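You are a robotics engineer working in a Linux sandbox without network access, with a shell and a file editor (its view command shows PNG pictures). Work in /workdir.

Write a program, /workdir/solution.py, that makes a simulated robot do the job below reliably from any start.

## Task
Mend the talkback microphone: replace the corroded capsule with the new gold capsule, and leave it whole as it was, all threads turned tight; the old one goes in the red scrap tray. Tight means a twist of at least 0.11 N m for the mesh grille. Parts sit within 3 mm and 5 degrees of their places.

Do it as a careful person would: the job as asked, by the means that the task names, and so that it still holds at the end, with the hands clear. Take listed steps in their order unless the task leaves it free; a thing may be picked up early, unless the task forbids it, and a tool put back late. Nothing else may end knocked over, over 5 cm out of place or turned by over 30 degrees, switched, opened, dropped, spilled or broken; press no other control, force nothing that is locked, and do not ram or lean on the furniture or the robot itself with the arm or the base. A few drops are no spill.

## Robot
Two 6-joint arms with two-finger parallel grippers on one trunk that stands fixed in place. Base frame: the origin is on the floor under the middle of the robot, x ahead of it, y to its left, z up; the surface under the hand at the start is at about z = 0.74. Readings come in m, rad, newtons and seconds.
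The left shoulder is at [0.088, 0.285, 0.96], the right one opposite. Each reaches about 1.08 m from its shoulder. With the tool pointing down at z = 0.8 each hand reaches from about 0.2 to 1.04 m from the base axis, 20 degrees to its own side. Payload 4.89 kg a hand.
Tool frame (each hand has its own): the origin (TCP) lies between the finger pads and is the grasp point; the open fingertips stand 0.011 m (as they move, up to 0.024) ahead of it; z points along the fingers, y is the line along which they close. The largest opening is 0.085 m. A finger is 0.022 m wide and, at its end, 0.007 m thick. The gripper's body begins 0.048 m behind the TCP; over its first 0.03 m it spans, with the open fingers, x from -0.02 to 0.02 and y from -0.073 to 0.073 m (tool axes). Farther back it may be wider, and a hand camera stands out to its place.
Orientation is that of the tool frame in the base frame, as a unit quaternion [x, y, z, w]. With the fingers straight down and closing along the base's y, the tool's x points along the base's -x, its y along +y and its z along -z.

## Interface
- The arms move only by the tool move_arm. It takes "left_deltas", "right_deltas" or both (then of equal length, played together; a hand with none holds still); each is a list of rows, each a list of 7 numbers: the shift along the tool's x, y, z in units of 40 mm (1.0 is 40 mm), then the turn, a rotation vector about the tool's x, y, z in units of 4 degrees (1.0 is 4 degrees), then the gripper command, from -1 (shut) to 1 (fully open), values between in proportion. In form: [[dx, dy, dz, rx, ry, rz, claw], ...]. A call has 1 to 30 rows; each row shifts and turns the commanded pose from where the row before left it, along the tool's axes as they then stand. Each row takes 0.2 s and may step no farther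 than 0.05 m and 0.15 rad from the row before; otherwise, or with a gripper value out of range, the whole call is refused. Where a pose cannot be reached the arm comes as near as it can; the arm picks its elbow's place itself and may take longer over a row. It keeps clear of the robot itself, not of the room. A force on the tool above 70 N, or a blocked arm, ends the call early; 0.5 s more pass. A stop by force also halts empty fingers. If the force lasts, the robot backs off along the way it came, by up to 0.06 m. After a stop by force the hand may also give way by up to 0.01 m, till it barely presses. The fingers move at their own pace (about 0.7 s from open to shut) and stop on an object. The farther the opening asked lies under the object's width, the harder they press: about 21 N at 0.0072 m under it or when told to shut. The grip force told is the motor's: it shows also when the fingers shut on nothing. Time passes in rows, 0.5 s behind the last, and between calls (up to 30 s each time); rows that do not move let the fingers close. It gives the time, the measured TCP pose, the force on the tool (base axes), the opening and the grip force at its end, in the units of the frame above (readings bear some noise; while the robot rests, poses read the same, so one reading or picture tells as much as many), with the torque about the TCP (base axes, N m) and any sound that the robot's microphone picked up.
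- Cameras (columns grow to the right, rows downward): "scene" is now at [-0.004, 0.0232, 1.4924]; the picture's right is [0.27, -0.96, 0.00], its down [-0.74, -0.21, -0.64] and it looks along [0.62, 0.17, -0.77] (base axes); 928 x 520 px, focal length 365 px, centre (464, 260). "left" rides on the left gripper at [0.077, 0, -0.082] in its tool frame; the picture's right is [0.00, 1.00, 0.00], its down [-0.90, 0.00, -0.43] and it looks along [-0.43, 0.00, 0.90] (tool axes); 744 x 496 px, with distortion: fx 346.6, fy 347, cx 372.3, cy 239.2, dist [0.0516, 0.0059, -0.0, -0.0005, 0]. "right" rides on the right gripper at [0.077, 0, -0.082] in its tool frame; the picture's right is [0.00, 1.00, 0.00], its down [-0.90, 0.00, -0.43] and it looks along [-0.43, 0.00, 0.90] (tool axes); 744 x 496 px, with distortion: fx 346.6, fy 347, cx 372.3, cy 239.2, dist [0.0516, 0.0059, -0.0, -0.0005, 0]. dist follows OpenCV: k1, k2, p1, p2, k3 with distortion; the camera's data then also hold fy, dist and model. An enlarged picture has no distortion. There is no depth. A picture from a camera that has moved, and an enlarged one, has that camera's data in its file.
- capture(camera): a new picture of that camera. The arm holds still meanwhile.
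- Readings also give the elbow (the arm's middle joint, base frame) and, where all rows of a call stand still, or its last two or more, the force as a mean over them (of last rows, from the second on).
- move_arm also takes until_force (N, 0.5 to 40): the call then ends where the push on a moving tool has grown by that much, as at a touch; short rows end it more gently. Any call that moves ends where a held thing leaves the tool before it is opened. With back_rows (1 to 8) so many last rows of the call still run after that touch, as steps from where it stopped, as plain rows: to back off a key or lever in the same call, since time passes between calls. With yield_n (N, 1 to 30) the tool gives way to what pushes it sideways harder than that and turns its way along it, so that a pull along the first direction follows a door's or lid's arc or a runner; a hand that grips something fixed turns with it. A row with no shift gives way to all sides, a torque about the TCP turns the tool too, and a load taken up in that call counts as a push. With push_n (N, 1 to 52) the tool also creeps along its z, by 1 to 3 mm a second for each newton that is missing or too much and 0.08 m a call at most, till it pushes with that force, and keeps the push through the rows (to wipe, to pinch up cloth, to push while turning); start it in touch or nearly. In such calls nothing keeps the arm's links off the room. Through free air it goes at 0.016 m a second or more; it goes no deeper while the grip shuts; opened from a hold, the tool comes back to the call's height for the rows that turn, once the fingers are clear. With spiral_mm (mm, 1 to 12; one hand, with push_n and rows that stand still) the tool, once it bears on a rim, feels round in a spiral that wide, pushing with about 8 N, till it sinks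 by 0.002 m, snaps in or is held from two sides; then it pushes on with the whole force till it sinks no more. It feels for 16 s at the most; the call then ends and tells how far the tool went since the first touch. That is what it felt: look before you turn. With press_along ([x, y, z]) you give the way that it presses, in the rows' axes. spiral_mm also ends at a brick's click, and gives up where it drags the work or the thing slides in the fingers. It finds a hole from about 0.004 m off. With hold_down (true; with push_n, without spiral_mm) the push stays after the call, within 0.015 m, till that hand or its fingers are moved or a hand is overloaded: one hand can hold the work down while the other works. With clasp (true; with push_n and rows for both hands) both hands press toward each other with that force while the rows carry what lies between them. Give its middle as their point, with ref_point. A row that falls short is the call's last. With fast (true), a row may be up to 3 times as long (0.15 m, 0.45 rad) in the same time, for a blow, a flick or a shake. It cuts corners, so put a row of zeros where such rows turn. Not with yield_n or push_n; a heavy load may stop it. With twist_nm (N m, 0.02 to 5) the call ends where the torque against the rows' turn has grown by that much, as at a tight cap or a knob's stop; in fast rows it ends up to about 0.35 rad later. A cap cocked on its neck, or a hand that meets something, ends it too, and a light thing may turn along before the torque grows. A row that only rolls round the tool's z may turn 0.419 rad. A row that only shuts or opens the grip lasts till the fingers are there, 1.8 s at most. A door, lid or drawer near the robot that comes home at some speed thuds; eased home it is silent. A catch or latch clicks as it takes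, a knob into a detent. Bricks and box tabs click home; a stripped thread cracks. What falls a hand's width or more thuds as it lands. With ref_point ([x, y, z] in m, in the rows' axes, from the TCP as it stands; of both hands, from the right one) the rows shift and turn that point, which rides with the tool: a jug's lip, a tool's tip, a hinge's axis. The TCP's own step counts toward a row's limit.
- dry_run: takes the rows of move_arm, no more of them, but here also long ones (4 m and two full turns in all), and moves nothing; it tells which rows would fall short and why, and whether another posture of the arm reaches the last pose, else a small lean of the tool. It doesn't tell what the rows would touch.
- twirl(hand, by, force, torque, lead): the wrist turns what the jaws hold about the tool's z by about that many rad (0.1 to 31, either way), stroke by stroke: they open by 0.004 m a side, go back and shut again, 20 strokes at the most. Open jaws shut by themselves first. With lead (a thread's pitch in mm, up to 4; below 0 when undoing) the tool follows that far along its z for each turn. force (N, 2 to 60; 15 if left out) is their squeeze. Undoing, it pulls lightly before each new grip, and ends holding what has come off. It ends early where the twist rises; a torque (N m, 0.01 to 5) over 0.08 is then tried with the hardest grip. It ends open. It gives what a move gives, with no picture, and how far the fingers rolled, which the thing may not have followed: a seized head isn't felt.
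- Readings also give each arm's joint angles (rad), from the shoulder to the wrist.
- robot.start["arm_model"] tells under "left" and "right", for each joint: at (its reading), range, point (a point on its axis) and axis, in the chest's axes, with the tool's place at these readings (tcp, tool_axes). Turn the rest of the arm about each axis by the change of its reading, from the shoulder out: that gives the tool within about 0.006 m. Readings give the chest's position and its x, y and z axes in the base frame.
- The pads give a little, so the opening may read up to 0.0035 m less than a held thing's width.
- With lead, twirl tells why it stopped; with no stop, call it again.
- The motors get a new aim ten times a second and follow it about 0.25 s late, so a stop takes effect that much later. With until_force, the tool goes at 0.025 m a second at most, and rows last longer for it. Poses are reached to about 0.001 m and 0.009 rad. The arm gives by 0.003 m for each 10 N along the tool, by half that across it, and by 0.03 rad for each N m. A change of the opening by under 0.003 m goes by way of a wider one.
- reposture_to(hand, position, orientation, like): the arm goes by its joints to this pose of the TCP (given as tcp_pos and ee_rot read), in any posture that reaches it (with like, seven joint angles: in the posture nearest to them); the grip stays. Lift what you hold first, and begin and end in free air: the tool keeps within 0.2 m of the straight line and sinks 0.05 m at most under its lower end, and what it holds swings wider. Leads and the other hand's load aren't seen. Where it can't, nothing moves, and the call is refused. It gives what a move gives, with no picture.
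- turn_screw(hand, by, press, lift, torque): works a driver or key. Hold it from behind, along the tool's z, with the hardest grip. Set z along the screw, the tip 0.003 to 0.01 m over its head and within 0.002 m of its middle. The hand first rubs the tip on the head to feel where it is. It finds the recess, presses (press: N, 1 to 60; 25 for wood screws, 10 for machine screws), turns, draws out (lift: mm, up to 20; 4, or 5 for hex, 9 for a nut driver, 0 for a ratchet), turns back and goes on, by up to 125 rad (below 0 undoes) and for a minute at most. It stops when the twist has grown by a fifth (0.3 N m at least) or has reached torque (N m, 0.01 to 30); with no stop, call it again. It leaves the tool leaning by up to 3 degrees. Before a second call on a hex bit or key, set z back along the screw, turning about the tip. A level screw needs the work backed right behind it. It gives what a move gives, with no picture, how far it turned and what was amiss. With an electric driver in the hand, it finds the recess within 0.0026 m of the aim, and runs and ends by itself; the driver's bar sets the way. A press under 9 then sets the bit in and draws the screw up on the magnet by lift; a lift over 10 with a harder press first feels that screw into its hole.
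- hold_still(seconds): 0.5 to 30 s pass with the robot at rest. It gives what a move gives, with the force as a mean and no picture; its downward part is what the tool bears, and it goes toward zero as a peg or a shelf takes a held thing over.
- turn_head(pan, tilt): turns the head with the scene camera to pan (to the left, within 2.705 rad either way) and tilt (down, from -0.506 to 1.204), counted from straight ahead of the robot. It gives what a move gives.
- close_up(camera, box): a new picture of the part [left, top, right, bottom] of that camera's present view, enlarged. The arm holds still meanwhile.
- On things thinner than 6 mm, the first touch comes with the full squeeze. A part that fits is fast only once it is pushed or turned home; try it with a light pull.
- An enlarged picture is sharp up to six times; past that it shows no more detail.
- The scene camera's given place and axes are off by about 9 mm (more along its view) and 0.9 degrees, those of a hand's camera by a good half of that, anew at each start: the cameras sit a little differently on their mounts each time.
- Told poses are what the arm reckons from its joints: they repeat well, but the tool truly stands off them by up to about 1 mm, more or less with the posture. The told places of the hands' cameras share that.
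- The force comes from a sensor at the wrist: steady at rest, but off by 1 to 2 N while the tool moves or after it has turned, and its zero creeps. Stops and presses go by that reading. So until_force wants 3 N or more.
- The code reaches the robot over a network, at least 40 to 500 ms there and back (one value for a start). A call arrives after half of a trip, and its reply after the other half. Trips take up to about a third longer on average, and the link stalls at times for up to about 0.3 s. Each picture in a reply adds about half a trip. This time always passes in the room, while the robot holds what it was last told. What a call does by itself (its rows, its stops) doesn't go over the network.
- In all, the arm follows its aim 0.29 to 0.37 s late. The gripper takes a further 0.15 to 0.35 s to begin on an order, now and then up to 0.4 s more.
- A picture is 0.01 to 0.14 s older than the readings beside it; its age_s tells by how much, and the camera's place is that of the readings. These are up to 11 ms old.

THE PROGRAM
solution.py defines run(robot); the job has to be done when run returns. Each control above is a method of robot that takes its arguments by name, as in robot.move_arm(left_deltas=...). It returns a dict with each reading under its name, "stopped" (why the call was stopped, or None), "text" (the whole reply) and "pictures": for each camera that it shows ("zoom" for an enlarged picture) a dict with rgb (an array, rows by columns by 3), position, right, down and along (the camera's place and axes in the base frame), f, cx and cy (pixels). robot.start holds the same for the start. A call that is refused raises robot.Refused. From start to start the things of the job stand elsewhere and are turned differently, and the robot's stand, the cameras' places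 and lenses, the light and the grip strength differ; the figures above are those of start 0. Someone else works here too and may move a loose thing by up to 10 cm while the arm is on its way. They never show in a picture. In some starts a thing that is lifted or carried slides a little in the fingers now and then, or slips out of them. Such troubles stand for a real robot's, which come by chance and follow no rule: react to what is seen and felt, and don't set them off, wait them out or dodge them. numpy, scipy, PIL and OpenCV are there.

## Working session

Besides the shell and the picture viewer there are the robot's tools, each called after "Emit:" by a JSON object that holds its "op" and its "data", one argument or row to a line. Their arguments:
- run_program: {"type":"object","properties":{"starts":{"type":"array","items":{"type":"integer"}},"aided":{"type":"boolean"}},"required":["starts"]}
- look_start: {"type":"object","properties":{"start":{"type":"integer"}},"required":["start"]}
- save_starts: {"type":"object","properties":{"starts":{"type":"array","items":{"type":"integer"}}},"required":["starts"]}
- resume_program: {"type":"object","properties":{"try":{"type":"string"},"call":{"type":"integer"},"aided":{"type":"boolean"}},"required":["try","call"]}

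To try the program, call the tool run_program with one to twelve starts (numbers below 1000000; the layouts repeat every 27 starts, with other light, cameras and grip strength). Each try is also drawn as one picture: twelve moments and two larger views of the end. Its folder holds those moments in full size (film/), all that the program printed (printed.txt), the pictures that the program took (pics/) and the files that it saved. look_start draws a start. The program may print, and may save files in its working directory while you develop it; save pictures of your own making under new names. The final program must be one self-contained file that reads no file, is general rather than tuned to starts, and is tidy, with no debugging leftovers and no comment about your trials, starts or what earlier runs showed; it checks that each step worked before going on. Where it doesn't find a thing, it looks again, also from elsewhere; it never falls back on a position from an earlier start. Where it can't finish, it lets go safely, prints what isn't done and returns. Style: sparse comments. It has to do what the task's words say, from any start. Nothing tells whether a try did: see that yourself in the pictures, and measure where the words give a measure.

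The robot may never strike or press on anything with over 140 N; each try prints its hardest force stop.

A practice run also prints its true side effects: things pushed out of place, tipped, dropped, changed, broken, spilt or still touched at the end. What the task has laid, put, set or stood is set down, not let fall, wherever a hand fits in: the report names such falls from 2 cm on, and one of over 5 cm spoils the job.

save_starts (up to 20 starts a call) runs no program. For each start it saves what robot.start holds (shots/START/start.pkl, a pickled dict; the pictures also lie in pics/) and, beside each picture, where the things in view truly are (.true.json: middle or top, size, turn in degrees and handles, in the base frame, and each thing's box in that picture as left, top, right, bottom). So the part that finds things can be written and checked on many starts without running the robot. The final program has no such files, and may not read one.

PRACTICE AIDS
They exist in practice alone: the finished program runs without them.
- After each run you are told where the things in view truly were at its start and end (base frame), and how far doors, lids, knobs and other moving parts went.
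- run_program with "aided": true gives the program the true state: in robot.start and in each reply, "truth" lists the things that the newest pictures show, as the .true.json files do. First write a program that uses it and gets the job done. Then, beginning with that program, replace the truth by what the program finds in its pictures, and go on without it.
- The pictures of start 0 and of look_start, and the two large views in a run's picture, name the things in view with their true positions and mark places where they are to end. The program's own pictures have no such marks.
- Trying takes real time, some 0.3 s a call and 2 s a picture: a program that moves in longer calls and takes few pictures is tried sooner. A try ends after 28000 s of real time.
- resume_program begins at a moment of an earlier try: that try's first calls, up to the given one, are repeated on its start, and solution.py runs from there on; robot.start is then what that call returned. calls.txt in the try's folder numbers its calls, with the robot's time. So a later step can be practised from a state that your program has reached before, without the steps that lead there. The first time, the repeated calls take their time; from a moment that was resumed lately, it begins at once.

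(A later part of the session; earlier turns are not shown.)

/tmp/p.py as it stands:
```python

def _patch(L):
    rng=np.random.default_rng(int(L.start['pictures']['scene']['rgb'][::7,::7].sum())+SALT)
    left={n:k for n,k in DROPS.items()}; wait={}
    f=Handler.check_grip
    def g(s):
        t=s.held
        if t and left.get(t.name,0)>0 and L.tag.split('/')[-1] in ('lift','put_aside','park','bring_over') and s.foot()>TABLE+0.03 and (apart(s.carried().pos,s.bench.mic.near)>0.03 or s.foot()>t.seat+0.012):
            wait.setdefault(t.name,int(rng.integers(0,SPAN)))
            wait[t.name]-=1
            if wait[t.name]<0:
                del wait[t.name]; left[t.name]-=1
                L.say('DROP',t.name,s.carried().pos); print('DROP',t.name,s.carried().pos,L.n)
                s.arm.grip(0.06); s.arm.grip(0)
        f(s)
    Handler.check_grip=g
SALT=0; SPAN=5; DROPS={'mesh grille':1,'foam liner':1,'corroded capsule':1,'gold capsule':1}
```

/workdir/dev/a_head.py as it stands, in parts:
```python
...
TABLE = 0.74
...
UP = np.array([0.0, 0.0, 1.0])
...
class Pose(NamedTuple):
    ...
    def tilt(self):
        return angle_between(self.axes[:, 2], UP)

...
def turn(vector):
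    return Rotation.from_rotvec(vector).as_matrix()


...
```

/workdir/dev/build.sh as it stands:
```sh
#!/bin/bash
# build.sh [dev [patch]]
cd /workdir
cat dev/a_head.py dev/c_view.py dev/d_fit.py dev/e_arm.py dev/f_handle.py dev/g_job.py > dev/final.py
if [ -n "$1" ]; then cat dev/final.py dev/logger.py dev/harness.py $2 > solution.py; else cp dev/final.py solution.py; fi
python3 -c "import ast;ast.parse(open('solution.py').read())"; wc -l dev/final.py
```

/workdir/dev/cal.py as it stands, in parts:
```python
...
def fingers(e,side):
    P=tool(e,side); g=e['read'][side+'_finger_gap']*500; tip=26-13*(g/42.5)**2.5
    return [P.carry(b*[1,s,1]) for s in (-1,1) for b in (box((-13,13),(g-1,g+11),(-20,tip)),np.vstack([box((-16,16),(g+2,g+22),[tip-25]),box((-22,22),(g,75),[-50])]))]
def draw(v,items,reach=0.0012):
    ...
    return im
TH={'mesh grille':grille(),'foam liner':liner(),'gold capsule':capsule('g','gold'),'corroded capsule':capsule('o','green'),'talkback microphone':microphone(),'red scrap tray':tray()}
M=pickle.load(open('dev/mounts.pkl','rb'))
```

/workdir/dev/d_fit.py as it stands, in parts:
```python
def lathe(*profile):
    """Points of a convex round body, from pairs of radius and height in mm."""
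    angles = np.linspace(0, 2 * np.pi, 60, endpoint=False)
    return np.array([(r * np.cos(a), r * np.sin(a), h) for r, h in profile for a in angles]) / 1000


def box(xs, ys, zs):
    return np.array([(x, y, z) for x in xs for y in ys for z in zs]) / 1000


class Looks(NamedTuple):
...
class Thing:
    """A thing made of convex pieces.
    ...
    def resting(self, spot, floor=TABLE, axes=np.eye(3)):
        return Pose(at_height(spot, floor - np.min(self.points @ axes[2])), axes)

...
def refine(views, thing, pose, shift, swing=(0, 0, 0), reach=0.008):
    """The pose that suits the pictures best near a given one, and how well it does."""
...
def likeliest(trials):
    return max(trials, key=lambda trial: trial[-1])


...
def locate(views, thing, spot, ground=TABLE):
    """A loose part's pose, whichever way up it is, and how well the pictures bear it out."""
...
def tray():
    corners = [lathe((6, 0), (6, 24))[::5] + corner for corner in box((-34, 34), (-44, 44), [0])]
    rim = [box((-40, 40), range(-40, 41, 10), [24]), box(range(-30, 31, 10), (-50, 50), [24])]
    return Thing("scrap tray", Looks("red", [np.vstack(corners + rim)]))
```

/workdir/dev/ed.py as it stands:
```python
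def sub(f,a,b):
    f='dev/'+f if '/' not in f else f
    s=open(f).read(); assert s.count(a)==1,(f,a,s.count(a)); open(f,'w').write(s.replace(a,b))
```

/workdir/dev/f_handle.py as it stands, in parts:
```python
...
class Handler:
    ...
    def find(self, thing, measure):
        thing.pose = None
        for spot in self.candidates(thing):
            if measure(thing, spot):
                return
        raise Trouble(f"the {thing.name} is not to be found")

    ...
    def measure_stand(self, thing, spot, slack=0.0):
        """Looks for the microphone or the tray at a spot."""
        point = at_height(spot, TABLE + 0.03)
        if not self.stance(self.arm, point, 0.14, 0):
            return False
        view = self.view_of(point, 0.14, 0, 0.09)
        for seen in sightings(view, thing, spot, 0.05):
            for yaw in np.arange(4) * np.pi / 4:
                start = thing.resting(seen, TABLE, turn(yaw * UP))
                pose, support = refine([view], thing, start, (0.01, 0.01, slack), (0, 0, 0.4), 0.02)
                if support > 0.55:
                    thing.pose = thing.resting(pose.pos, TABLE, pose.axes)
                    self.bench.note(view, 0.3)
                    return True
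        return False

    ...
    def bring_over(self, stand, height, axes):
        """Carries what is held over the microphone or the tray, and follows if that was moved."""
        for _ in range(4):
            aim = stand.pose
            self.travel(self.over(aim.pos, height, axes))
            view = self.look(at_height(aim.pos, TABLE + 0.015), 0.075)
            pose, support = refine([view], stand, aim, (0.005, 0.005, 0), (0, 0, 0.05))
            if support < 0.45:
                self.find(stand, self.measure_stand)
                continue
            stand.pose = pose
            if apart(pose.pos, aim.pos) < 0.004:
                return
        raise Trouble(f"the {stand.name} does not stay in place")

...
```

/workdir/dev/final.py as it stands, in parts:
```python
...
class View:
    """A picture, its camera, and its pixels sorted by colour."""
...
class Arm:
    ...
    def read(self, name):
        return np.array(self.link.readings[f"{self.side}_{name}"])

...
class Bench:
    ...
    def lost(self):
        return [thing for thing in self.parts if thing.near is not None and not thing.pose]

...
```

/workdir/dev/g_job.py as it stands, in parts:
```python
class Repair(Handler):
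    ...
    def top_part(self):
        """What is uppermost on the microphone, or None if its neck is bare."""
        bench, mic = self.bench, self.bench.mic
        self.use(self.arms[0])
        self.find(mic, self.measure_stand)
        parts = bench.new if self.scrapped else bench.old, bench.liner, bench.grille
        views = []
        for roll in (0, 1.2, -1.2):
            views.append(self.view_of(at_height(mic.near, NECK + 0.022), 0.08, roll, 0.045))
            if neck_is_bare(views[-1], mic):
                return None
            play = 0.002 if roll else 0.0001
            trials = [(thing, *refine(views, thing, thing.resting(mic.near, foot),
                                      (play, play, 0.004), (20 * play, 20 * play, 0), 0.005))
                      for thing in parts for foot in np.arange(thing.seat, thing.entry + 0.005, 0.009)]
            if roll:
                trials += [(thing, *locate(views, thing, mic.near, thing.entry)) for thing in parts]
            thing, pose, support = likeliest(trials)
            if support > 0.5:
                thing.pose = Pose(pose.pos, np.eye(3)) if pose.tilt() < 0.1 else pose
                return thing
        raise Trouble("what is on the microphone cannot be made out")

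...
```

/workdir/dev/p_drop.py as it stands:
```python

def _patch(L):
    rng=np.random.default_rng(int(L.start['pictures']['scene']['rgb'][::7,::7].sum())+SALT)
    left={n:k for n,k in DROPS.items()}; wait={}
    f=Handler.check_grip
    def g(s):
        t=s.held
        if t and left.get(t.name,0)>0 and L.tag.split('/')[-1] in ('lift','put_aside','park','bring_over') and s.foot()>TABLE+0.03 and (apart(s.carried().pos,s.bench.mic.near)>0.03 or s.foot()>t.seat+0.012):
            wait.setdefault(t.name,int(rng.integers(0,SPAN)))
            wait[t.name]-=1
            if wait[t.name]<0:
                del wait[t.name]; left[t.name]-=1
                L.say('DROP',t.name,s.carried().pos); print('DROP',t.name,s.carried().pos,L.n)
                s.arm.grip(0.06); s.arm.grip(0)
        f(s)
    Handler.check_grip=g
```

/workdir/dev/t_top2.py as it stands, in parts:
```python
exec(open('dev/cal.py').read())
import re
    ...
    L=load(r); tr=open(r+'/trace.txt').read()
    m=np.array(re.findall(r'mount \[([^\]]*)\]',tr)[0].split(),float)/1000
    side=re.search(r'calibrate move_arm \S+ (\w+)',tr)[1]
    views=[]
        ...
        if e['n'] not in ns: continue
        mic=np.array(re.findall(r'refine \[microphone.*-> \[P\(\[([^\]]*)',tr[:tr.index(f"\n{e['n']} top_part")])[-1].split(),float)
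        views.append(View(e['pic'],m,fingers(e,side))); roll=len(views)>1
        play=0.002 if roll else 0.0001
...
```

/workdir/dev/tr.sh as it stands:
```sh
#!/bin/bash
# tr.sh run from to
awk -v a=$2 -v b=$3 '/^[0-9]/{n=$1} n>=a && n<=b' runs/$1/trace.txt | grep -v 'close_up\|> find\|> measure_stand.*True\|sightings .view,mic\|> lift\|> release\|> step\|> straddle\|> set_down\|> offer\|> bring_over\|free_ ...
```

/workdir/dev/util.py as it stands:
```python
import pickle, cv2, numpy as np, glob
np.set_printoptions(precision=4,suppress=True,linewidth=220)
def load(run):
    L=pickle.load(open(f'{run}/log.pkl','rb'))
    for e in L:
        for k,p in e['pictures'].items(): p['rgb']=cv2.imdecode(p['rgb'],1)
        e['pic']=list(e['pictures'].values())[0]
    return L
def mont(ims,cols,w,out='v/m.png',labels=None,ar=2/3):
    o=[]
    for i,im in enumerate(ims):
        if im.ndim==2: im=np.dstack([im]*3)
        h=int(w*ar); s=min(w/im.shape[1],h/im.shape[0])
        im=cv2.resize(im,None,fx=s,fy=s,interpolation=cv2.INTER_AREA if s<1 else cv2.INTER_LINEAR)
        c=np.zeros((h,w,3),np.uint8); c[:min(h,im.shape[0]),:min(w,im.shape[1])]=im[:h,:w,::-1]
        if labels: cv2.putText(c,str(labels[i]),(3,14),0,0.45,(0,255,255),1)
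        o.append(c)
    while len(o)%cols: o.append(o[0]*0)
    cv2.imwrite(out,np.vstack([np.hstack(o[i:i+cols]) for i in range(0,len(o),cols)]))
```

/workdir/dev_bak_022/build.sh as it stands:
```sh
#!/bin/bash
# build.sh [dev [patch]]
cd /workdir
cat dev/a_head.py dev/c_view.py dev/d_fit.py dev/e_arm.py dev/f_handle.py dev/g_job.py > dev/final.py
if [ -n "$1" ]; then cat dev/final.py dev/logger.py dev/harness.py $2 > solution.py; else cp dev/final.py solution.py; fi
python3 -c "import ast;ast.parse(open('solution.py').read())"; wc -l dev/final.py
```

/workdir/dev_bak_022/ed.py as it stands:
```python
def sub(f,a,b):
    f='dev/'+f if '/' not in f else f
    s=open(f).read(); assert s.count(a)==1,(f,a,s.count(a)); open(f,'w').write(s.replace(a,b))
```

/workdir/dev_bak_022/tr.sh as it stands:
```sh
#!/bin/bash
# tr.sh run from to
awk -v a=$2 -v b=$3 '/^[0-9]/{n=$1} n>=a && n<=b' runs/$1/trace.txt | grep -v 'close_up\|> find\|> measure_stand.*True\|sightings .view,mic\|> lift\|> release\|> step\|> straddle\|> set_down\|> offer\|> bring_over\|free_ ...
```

View /workdir/v/m.png

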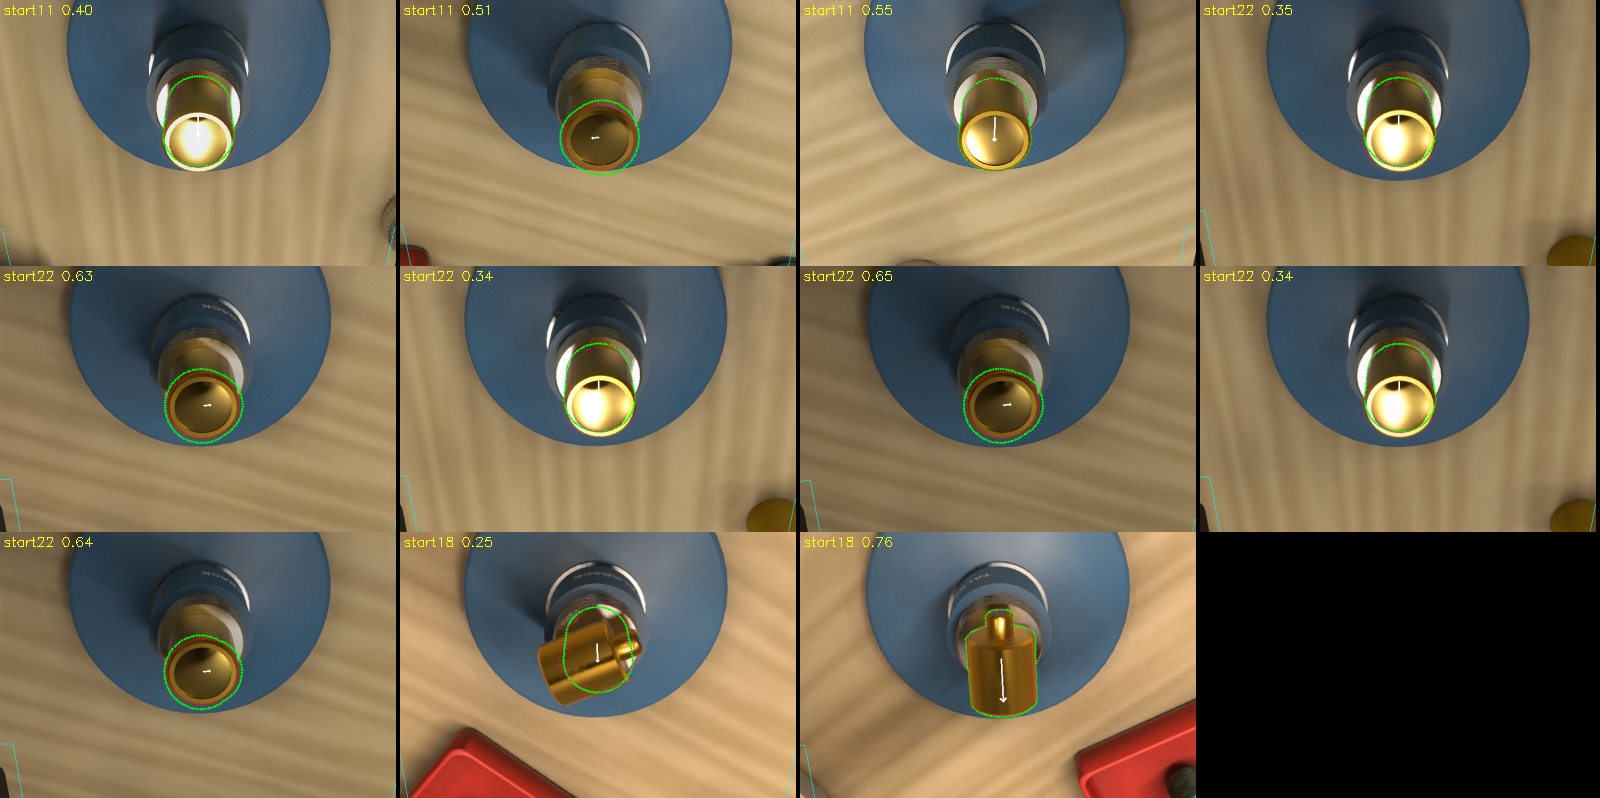

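```bash
cd /workdir && python3 - <<'E'
import sys; sys.path.insert(0,'dev')
from ed import sub
f='g_job.py'
sub(f,'for roll in (0, 1.2, -1.2):','for roll, enough in ((0, 0.5), (1.2, 0.5), (-1.2, 0.3)):')
sub(f,'''            if roll:
                trials += [(thing, *locate(views, thing, mic.near, thing.entry)) for thing in parts]
''','''            for thing in bench.lost() if roll else ():
                pose, support = locate(views, thing, mic.near, thing.entry)
                trials.append((thing, pose, support * (1 - abs(np.sin(2 * pose.tilt())))))
''')
sub(f,'if support > 0.5:','if support > enough:')
E
cat > dev/margins.py <<'E'
import re,glob,sys,numpy as np
from collections import defaultdict
R=defaultdict(list)
for r in sorted(sum((glob.glob(a) for a in sys.argv[1:]),[])):
    best={}
    for l in open(r+'/trace.txt'):
        m=re.match(r'(\d+) (\S*) ',l)
        if m: n,tag=m[1],m[2]; continue
        m=re.match(r'\s+> (refine|locate) \[([a-z ]+),.*,(-?[\d.]+)\]',l)
        if m:
            t=tag.split('/')[-1]; k=(n,t)
            if float(m[3])>best.get(k,(-9,))[0]: best[k]=(float(m[3]),m[2])
        m=re.match(r'\s+> fit .*,(-?[\d.]+)\]',l)
        if m: best[(n,'calibrate')]=(float(m[1]),'mic')
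    for (n,t),(s,name) in best.items(): R[(t,name)].append((round(s,2),r[5:].replace('_start','/')+':'+n))
for k in sorted(R): v=sorted(R[k]); print(k,len(v),'med',v[len(v)//2][0],' '.join(f'{a}@{b}' for a,b in v[:6]))
E
python3 dev/margins.py 'runs/018*' 'runs/021*' 'runs/022_start[67]' 'runs/022_start19' 'runs/022_start2[03]'
```

```text
('bring_over', 'microphone') 59 med 0.99 0.87@021/2:118 0.92@021/9:103 0.95@018/11:111 0.96@021/15:105 0.97@018/11:137 0.97@021/17:103
('bring_over', 'scrap tray') 20 med 0.8 0.61@021/2:76 0.61@021/3:76 0.62@021/13:77 0.67@021/5:82 0.68@018/11:83 0.69@021/25:77
('calibrate', 'mic') 22 med 0.93 0.9@022/6:12 0.91@021/12:12 0.91@021/2:12 0.91@022/20:12 0.92@021/14:12 0.92@021/22:12
('check_hold', 'corroded capsule') 20 med 0.96 0.94@021/13:78 0.94@021/3:77 0.95@018/11:84 0.95@021/10:78 0.95@021/14:77 0.95@021/17:78
('check_hold', 'foam liner') 42 med 0.97 0.76@018/0:124 0.77@021/5:136 0.79@018/1:204 0.79@021/12:128 0.79@021/3:142 0.79@021/9:127
('check_hold', 'gold capsule') 25 med 0.99 0.69@018/1:163 0.72@021/2:119 0.84@018/1:130 0.84@021/9:104 0.86@022/19:149 0.87@018/1:126
('check_hold', 'mesh grille') 40 med 0.89 0.3@022/23:204 0.68@022/6:57 0.75@021/17:147 0.77@021/17:43 0.79@021/3:166 0.8@021/13:151
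('measure_part', 'corroded capsule') 43 med 0.8 0.7@021/10:87 0.71@018/11:194 0.71@018/11:93 0.72@021/10:183 0.72@021/13:187 0.72@021/13:87
('measure_part', 'foam liner') 24 med 0.96 0.93@021/3:132 0.94@021/9:116 0.95@021/13:117 0.95@021/14:115 0.95@021/14:125 0.96@018/0:114
('measure_part', 'gold capsule') 27 med 0.9 0.72@022/19:157 0.72@022/20:108 0.73@018/11:101 0.74@018/1:138 0.74@018/1:171 0.76@021/14:93
('measure_part', 'mesh grille') 21 med 0.94 0.53@022/23:183 0.89@022/6:165 0.91@021/5:150 0.91@022/23:212 0.92@018/1:218 0.92@021/10:141
('measure_stand', 'microphone') 203 med 0.99 0.95@021/13:6 0.97@018/11:145 0.97@018/11:186 0.97@018/11:95 0.97@021/12:6 0.97@021/9:6
('measure_stand', 'scrap tray') 70 med 0.74 0.45@021/2:201 0.46@021/2:90 0.47@021/2:86 0.48@021/2:197 0.49@021/2:82 0.5@021/5:67
('straddle', 'corroded capsule') 23 med 0.82 0.75@022/19:107 0.79@018/0:66 0.79@021/10:69 0.79@022/6:95 0.8@021/15:71 0.8@021/17:69
('straddle', 'foam liner') 49 med 0.98 0.03@021/14:117 0.05@021/3:119 0.88@022/20:133 0.93@021/14:127 0.93@022/6:143 0.95@018/0:116
('straddle', 'gold capsule') 30 med 0.93 0.03@022/19:131 0.06@018/1:141 0.57@021/22:156 0.64@022/19:176 0.64@022/23:143 0.69@021/22:97
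('straddle', 'mesh grille') 64 med 0.97 0.53@022/23:194 0.89@022/23:215 0.9@021/5:152 0.91@021/2:178 0.93@021/2:17 0.94@021/12:144
('top_part', 'bare neck') 19 med 0.7 0.51@021/2:102 0.59@021/10:90 0.6@021/14:89 0.61@021/12:90 0.62@021/9:90 0.64@018/11:97
('top_part', 'corroded capsule') 20 med 0.85 0.78@021/2:65 0.79@018/11:71 0.8@018/0:62 0.82@021/15:67 0.83@021/22:65 0.84@021/9:64
('top_part', 'foam liner') 45 med 0.98 0.95@021/22:221 0.96@021/17:133 0.96@021/22:137 0.97@021/15:139 0.97@021/2:151 0.97@021/2:49
('top_part', 'gold capsule') 28 med 0.65 0.41@018/11:120 0.54@018/11:122 0.63@021/10:114 0.63@021/25:114 0.64@018/0:110 0.64@021/12:114
('top_part', 'mesh grille') 63 med 0.98 0.94@021/12:16 0.95@021/12:162 0.95@021/12:178 0.97@021/10:16 0.97@021/10:162 0.97@021/10:177
```

```bash
cd /workdir && cat > dev/t_tray.py <<'E'
exec(open('dev/cal.py').read())
import re,os
if os.path.exists('/tmp/trays.pkl'): S=pickle.load(open('/tmp/trays.pkl','rb'))
else:
    S=[]
    for r in sorted(glob.glob('runs/018*')+glob.glob('runs/021*')+glob.glob('runs/022*')):
        L=load(r); tr=open(r+'/trace.txt').read()
        m=np.array(re.findall(r'mount \[([^\]]*)\]',tr)[0].split(),float)/1000
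        side=re.search(r'calibrate move_arm \S+ (\w+)',tr)[1]; k=0
        for e in L:
            if not e['n'] or e['kw'].get('camera')!=side: continue
            i=tr.index(f"\n{e['n']} "); nxt=re.split(r'\n\d',tr[i+1:i+3000])[0]
            if 'refine [scrap tray' in nxt and k<5:
                k+=1; S.append((r[-7:]+':'+str(e['n']),e['pic'],m,fingers(e,side),e['truth']['red scrap tray']))
    pickle.dump(S,open('/tmp/trays.pkl','wb'))
t=tray(); out=[]
for name,pic,m,f,T in S:
    v=View(pic,m,f); c=np.array(T['centre'])
    p,s=likeliest(refine([v],t,t.resting(c+[.003,0,0],TABLE,turn(y*UP)),(.01,.01,0),(0,0,.4),.02) for y in np.arange(4)*np.pi/4)
    out.append((s,name,v,p,(p.pos-c)[:2]*1000))
out.sort(key=lambda x:x[0]); print(len(out),np.percentile([o[0] for o in out],[0,5,10,25,50,75,100]),np.abs([o[4] for o in out]).max(0))
o=out[:8]+[out[len(out)//2]]
mont([draw(v,[(t,p)]) for s,n,v,p,_ in o],3,560,labels=[f'{n} {s:.2f}' for s,n,*_ in o])
E
python3 dev/t_tray.py; R=1 W=200 dev/tr.sh 021_start2 80 95
```

```text
101 [0.4647 0.5641 0.5812 0.6619 0.7374 0.8227 0.96  ] [3.0729 1.9582]
80 scrap/set_down/release move_arm 203.6 left [0.9673, 0.1019, 0.8192] q6 -0.03 F [0.0, -0.2, -1.1] Tz 0.01 gap 0.0403 0.0  
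81 scrap/in_tray/find/measure_stand move_arm 205.6 left [0.9246, 0.1107, 0.9008] q6 0.007 F [0.1, -0.2, -0.7] Tz 0.01 gap 0.0851 0.0  
 > sightings [view,scrap tray,[0.9711 0.1017 0.74  ],0.0500] -> [[0.974  0.1008 0.755 ]] 
 > refine [scrap tray,P([0.974  0.1008 0.752 ],0.0)] -> [P([0.9721 0.1013 0.752 ],0.0),0.4870]  ERR scrap tray [ 2.1 -0.7  0. ] tilt 0.0/0
 > refine [scrap tray,P([0.974  0.1008 0.752 ],0.0)] -> [P([0.9721 0.1013 0.752 ],0.0),0.4869]  ERR scrap tray [ 2.1 -0.7  0. ] tilt 0.0/0
 > refine [scrap tray,P([0.974  0.1008 0.752 ],0.0)] -> [P([0.9716 0.0995 0.752 ],0.0),0.1554]  ERR scrap tray [ 1.6 -2.5  0. ] tilt 0.0/0
 > refine [scrap tray,P([0.974  0.1008 0.752 ],0.0)] -> [P([0.9715 0.1006 0.752 ],0.0),0.2210]  ERR scrap tray [ 1.5 -1.4  0. ] tilt 0.0/0
 > measure_stand [,scrap tray,[0.9711 0.1017 0.74  ]] -> False 
83 scrap/in_tray/find move_arm 211.2 left [0.9041, 0.1146, 0.9274] q6 -1.499 F [-0.3, 0.6, 0.1] Tz -0.19 gap 0.0851 0.0  
84 scrap/in_tray/find capture {'camera': 'left'} 
 > sightings [view,scrap tray,[0.9711 0.1017 0.74  ],0.2500,[microphone,mesh grille,foam liner,corroded capsule,gold capsule]] -> [[0.9693 0.1029 0.755 ]] 
85 scrap/in_tray/find/measure_stand move_arm 216.5 left [0.9219, 0.1115, 0.9007] q6 0.002 F [-0.3, -0.5, 0.2] Tz 0.04 gap 0.0851 0.2  
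 > sightings [view,scrap tray,[0.9693 0.1029 0.755 ],0.0500] -> [[0.9739 0.0995 0.755 ]] 
 > refine [scrap tray,P([0.9739 0.0995 0.752 ],0.0)] -> [P([0.9724 0.1013 0.752 ],0.0),0.4699]  ERR scrap tray [ 2.4 -0.7  0. ] tilt 0.0/0
 > refine [scrap tray,P([0.9739 0.0995 0.752 ],0.0)] -> [P([0.9724 0.1013 0.752 ],0.0),0.4704]  ERR scrap tray [ 2.4 -0.7  0. ] tilt 0.0/0
 > refine [scrap tray,P([0.9739 0.0995 0.752 ],0.0)] -> [P([0.9713 0.0987 0.752 ],0.0),0.1482]  ERR scrap tray [ 1.3 -3.3  0. ] tilt 0.0/0
 > refine [scrap tray,P([0.9739 0.0995 0.752 ],0.0)] -> [P([0.9717 0.1006 0.752 ],0.0),0.2100]  ERR scrap tray [ 1.7 -1.4  0. ] tilt 0.0/0
 > measure_stand [,scrap tray,[0.9693 0.1029 0.755 ]] -> False 
87 scrap/in_tray/find move_arm 221.9 left [0.9035, 0.1137, 0.928] q6 1.506 F [0.0, -1.0, -1.8] Tz 0.23 gap 0.0851 0.1  
88 scrap/in_tray/find capture {'camera': 'left'} 
 > sightings [view,scrap tray,[0.9711 0.1017 0.74  ],0.2500,[microphone,mesh grille,foam liner,corroded capsule,gold capsule]] -> [[0.9644 0.1012 0.755 ]] 
89 scrap/in_tray/find/measure_stand move_arm 227.2 left [0.9171, 0.1104, 0.9009] q6 0.009 F [-0.4, -0.1, -0.3] Tz 0.02 gap 0.0851 0.1  
 > sightings [view,scrap tray,[0.9644 0.1012 0.755 ],0.0500] -> [[0.9735 0.1004 0.755 ]] 
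 > refine [scrap tray,P([0.9735 0.1004 0.752 ],0.0)] -> [P([0.9725 0.1018 0.752 ],0.0),0.4634]  ERR scrap tray [ 2.5 -0.2  0. ] tilt 0.0/0
 > refine [scrap tray,P([0.9735 0.1004 0.752 ],0.0)] -> [P([0.9725 0.1018 0.752 ],0.0),0.4641]  ERR scrap tray [ 2.5 -0.2  0. ] tilt 0.0/0
 > refine [scrap tray,P([0.9735 0.1004 0.752 ],0.0)] -> [P([0.9717 0.0995 0.752 ],0.0),0.1314]  ERR scrap tray [ 1.7 -2.5  0. ] tilt 0.0/0
 > refine [scrap tray,P([0.9735 0.1004 0.752 ],0.0)] -> [P([0.972  0.1009 0.752 ],0.0),0.2271]  ERR scrap tray [ 2.  -1.1  0. ] tilt 0.0/0
 > measure_stand [,scrap tray,[0.9644 0.1012 0.755 ]] -> False 
91 scrap/in_tray/find move_arm 233.6 left [0.5082, 0.4168, 1.1591] q6 0.005 F [-0.5, -1.2, -1.1] Tz 0.09 gap 0.0851 0.0  
92 scrap/in_tray/find capture {'camera': 'scene'} 
 > sightings [view,scrap tray,[0.9711 0.1017 0.74  ],0.5000,[microphone,mesh grille,foam liner,corroded capsule,gold capsule]] -> [[0.9854 0.1017 0.755 ]] 
94 scrap/in_tray/find/measure_stand move_arm 241.0 left [0.9379, 0.1098, 0.901] q6 0.005 F [-0.3, -0.1, -0.4] Tz 0.01 gap 0.0851 0.0  
 > sightings [view,scrap tray,[0.9854 0.1017 0.755 ],0.0500] -> [[0.9731 0.1009 0.755 ]] 
 > refine [scrap tray,P([0.9731 0.1009 0.752 ],0.0)] -> [P([0.9717 0.1015 0.752 ],0.0),0.5621]  ERR scrap tray [ 1.7 -0.5  0. ] tilt 0.0/0
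```

View /workdir/v/m.png

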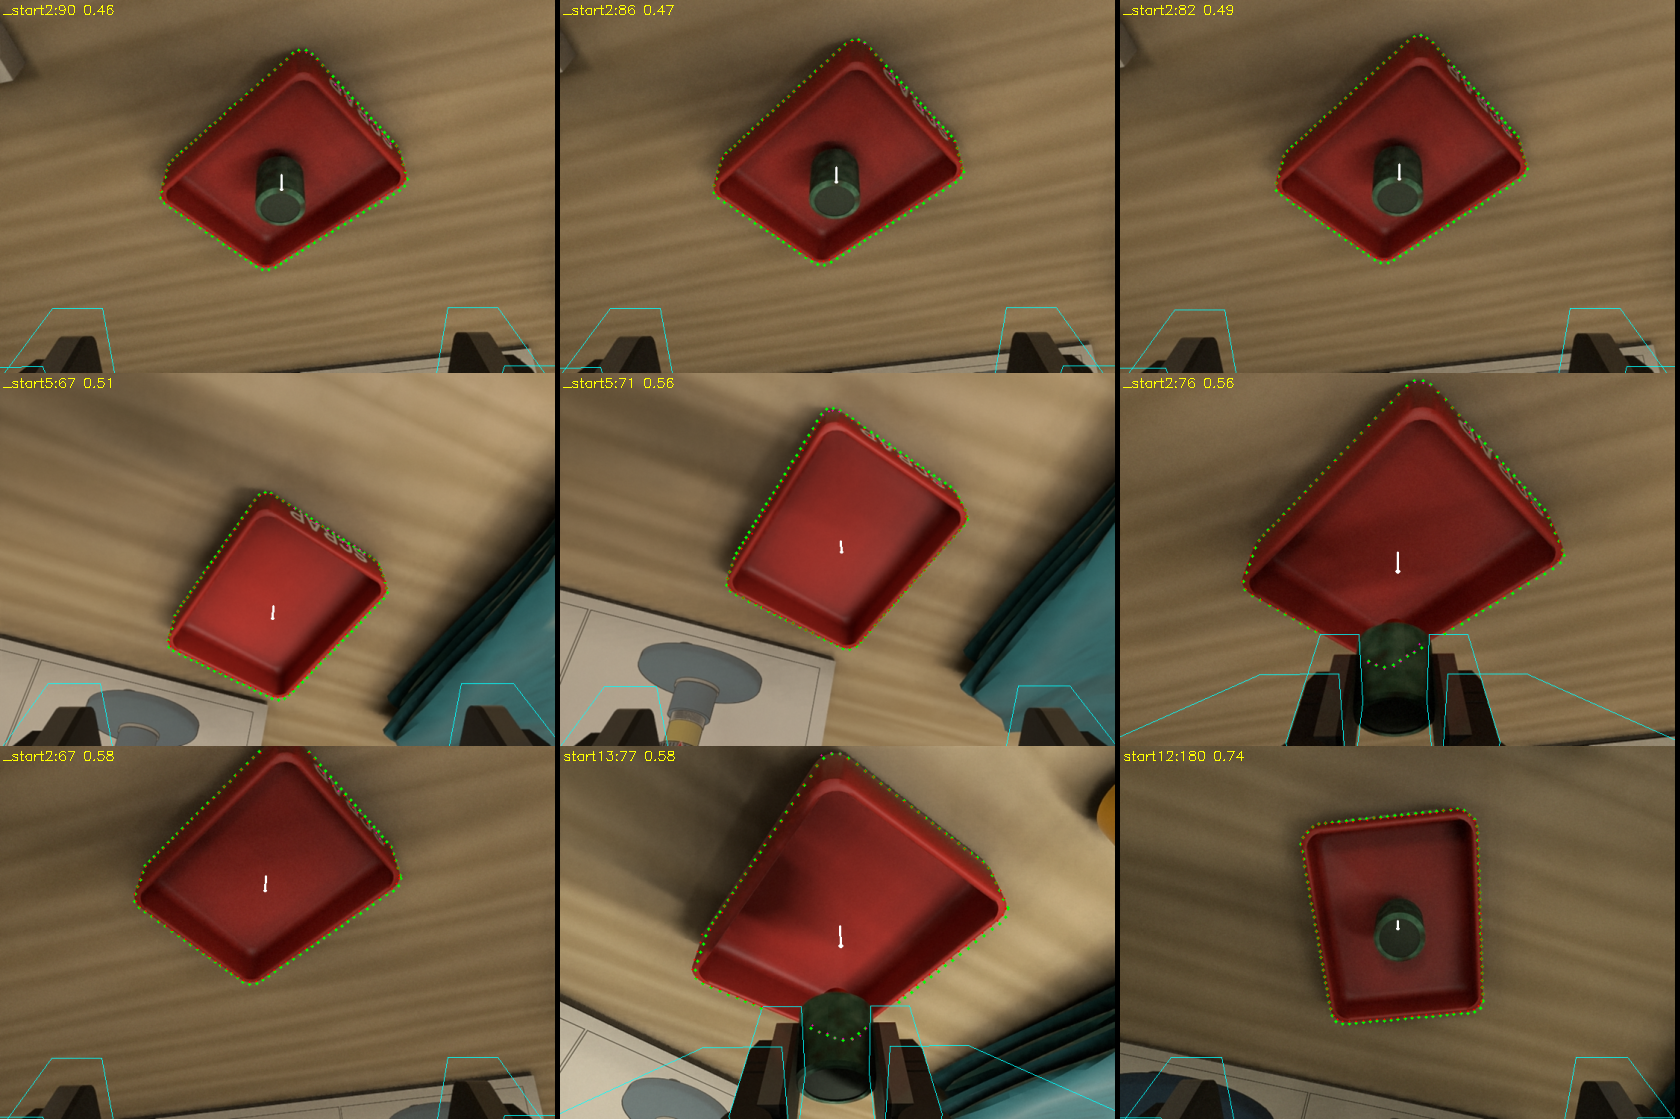

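```bash
cd /workdir && cat > dev/t_tray2.py <<'E'
exec(open('dev/t_tray.py').read().split('out.sort')[0])
sub=out[::3]
def mk(a,b,r,rb,hb,h,rt=None):
    corners=[lathe((rb,0),(r,hb),(r,h))[::3]+c for c in box((r-a,a-r),(r-b,b-r),[0])]
    return Thing('t',Looks('red',[np.vstack(corners)]))
def score(x):
    t=mk(*x); return np.array([refine([v],t,t.resting(p.pos,TABLE,p.axes),(.005,.005,0),(0,0,.05),.003)[1] for s,n,v,p,_ in sub])
x=np.array([40,50,6,5,3,24.]); best=score(x).mean(); print(best)
for step in (1,1,.5):
    for i in range(6):
        for d in (-step,step):
            while True:
                y=x.copy(); y[i]+=d
                if y[3]<0 or y[4]<0: break
                s=score(y).mean()
                if s>best+.001: best,x=s,y
                else: break
    print(x,best,score(x).min())
E
time python3 dev/t_tray2.py
```

```text
0.7908543770366457
[40. 50.  8.  5.  6. 24.] 0.8638511952588653 0.6976189638569998
[40. 50.  8.  6.  6. 24.] 0.8657828413418686 0.6976189638569998
[40. 50.  8.  6.  6. 24.] 0.8657828413418686 0.6976189638569998
real	0m38.408s
user	0m36.232s
sys	0m1.136s
```

```bash
cd /workdir && python3 - <<'E'
import sys; sys.path.insert(0,'dev')
from ed import sub
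sub('d_fit.py','lathe((6, 0), (6, 24))[::5] + corner for corner in box((-34, 34), (-44, 44), [0])','lathe((6, 0), (8, 6), (8, 24))[::4] + corner for corner in box((-32, 32), (-42, 42), [0])')
sub('f_handle.py','if support > 0.55:','if support > 0.45:')
sub('f_handle.py','''            if support < 0.45:
                self.find(stand''','''            if support < 0.4:
                self.find(stand''')
E
python3 dev/t_tray.py; grep -h "refine \[\(scrap tray\|microphone\)" runs/02[12]*/trace.txt | sed 's/.*refine \[\([a-z]*\).*,\([0-9.]*\)\]  ERR.*/\1 \2/' | awk '{printf "%s %.1f\n",$1,$2}' | sort | uniq -c; bash dev/build.sh dev; R=1 W=220 dev/tr.sh 022_start23 178 215 | grep -v move_arm
```

```text
101 [0.6395 0.7071 0.7713 0.8141 0.8672 0.951  0.9953] [1.6714 1.6944]
      3 microphone 0.9
    286 microphone 1.0
     39 scrap 0.1
     29 scrap 0.2
      3 scrap 0.3
      4 scrap 0.4
     29 scrap 0.5
     17 scrap 0.6
     25 scrap 0.7
     27 scrap 0.8
     21 scrap 0.9
      2 scrap 1.0
1326 dev/final.py
179 fit_grille/offer/fetch/find capture {'camera': 'left'} 
 > sightings [view,mesh grille,[0.7599 0.2302 0.74  ],0.2500,[microphone,scrap tray,foam liner,corroded capsule,gold capsule]] -> [[0.6649 0.2638 0.7984],[0.5802 0.3108 0.7984],[0.8631 0.1681 0.7984]] 
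 > sightings [view,mesh grille,[0.6649 0.2638 0.7984],0.0500,[microphone,scrap tray,foam liner,corroded capsule,gold capsule]] -> [[0.6489 0.2686 0.7984]] 
 > sightings [view,mesh grille,[0.6489 0.2686 0.7984],0.0500,[microphone,scrap tray,foam liner,corroded capsule,gold capsule]] -> [[0.6426 0.2551 0.7984]] 
 > locate [mesh grille,[0.6536 0.2579 0.766 ]] -> [P([0.652  0.2587 0.7619],97.6),0.5252]  ERR mesh grille [ 2.  -1.3 -0.1] tilt 97.6/90
 > measure_part [,mesh grille,[0.6649 0.2638 0.7984]] -> True 
 > plan [,left,mesh grille,[0.76 0.23 0.74],60,True] -> Plan(17.44,left,P([0.6409 0.2617 0.7706],140.0),roll -2.9,[0.76 0.23 0.74]) 
 > plan [,right,mesh grille,[0.53 0.05 0.74],60,True] -> Plan(7.90,right,P([0.6409 0.2617 0.7706],140.0),roll -2.1,[0.53 0.05 0.74]) 
 > refine [microphone,P([0.6824 0.0847 0.791 ],0.0)] -> [P([0.6888 0.0881 0.7867],0.0),0.9915]  ERR microphone [ 0.8  3.1 12.7] tilt 0.0/0
 > fit [] -> [[-0.0019 -0.0024 -0.     -0.0026 -0.0013 -0.005  -0.0031  0.0044  0.0026],0.9911] 
 > calibrate [,microphone,[0.6879 0.0851 0.74  ]] -> True  mount [-2.5678 -1.3473 -5.0368 -3.1114  4.4027  2.6116] ERR microphone [-1.1  0.8 17. ] tilt 0.0/0
 > refine [mesh grille,P([0.652  0.2587 0.7619],97.6)] -> [P([0.6513 0.2599 0.7619],97.6),0.5293]  ERR mesh grille [ 1.3 -0.1 -0.1] tilt 97.6/90
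 > align [] -> None  miss [0.0129 0.3767 0.4889]
 T mesh grille [0.65, 0.261, 0.762] -105.0 90 [0.732, 0.791]
 T mesh grille [0.651, 0.261, 0.774] -105.0 90 [0.744, 0.803]
 T mesh grille [0.651, 0.261, 0.803] -105.0 90 [0.774, 0.833]
 T mesh grille [0.541, 0.071, 0.802] -117.0 12 [0.766, 0.838]
 T mesh grille [0.531, 0.05, 0.803] -122.0 8 [0.769, 0.837]
 T mesh grille [0.53, 0.051, 0.792] -122.0 8 [0.758, 0.826]
 > refine [mesh grille,P([0.5305 0.0503 0.7912],0.3)] -> [P([0.5306 0.0509 0.7937],3.5),0.3019]  ERR mesh grille [ 0.6 -0.1  1.7] tilt 3.5/8
 > check_hold [] -> None  hold [ 2.8942  0.     14.2996] ERR mesh grille [ 0.5 -0.7 -0.8] tilt 0.3/8
 T mesh grille [0.53, 0.051, 0.773] -122.0 7 [0.739, 0.807]
 T mesh grille [0.53, 0.055, 0.77] -122.0 0 [0.74, 0.8]
 > park [,mesh grille] -> None 
 > sightings [view,mesh grille,[0.53   0.0503 0.7984],0.0500,[microphone,scrap tray,foam liner,corroded capsule,gold capsule]] -> [[0.5256 0.0556 0.7984]] 
 > sightings [view,mesh grille,[0.5256 0.0556 0.7984],0.0500,[microphone,scrap tray,foam liner,corroded capsule,gold capsule]] -> [[0.527  0.0516 0.7984]] 
 > locate [mesh grille,[0.5288 0.0544 0.7898]] -> [P([0.5297 0.0551 0.7687],0.5),0.9112]  ERR mesh grille [-0.3  0.1 -1.3] tilt 0.5/0
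 > measure_part [,mesh grille,[0.53   0.0503 0.74  ]] -> True 
 > plan [,left,mesh grille,[0.6869 0.0858 0.86  ],0] -> Plan(0.00,left,P([0.5297 0.0551 0.7844],180.0),roll -0.0,[0.6869 0.0858 0.86  ]) 
 > refine [mesh grille,P([0.5297 0.0551 0.7687],0.0)] -> [P([0.5309 0.0541 0.7687],0.0),0.8916]  ERR mesh grille [ 0.9 -0.9 -1.3] tilt 0.0/0
```

```bash
cd /workdir && (cat dev/p_drop.py; echo "SALT=0; SPAN=5; DROPS={'mesh grille':1,'foam liner':1,'corroded capsule':1,'gold capsule':1}") > /tmp/p.py; bash dev/build.sh dev /tmp/p.py; python3 -m pyflakes dev/final.py 2>&1 | head
```

```text
1326 dev/final.py
python3.13: No module named pyflakes
```

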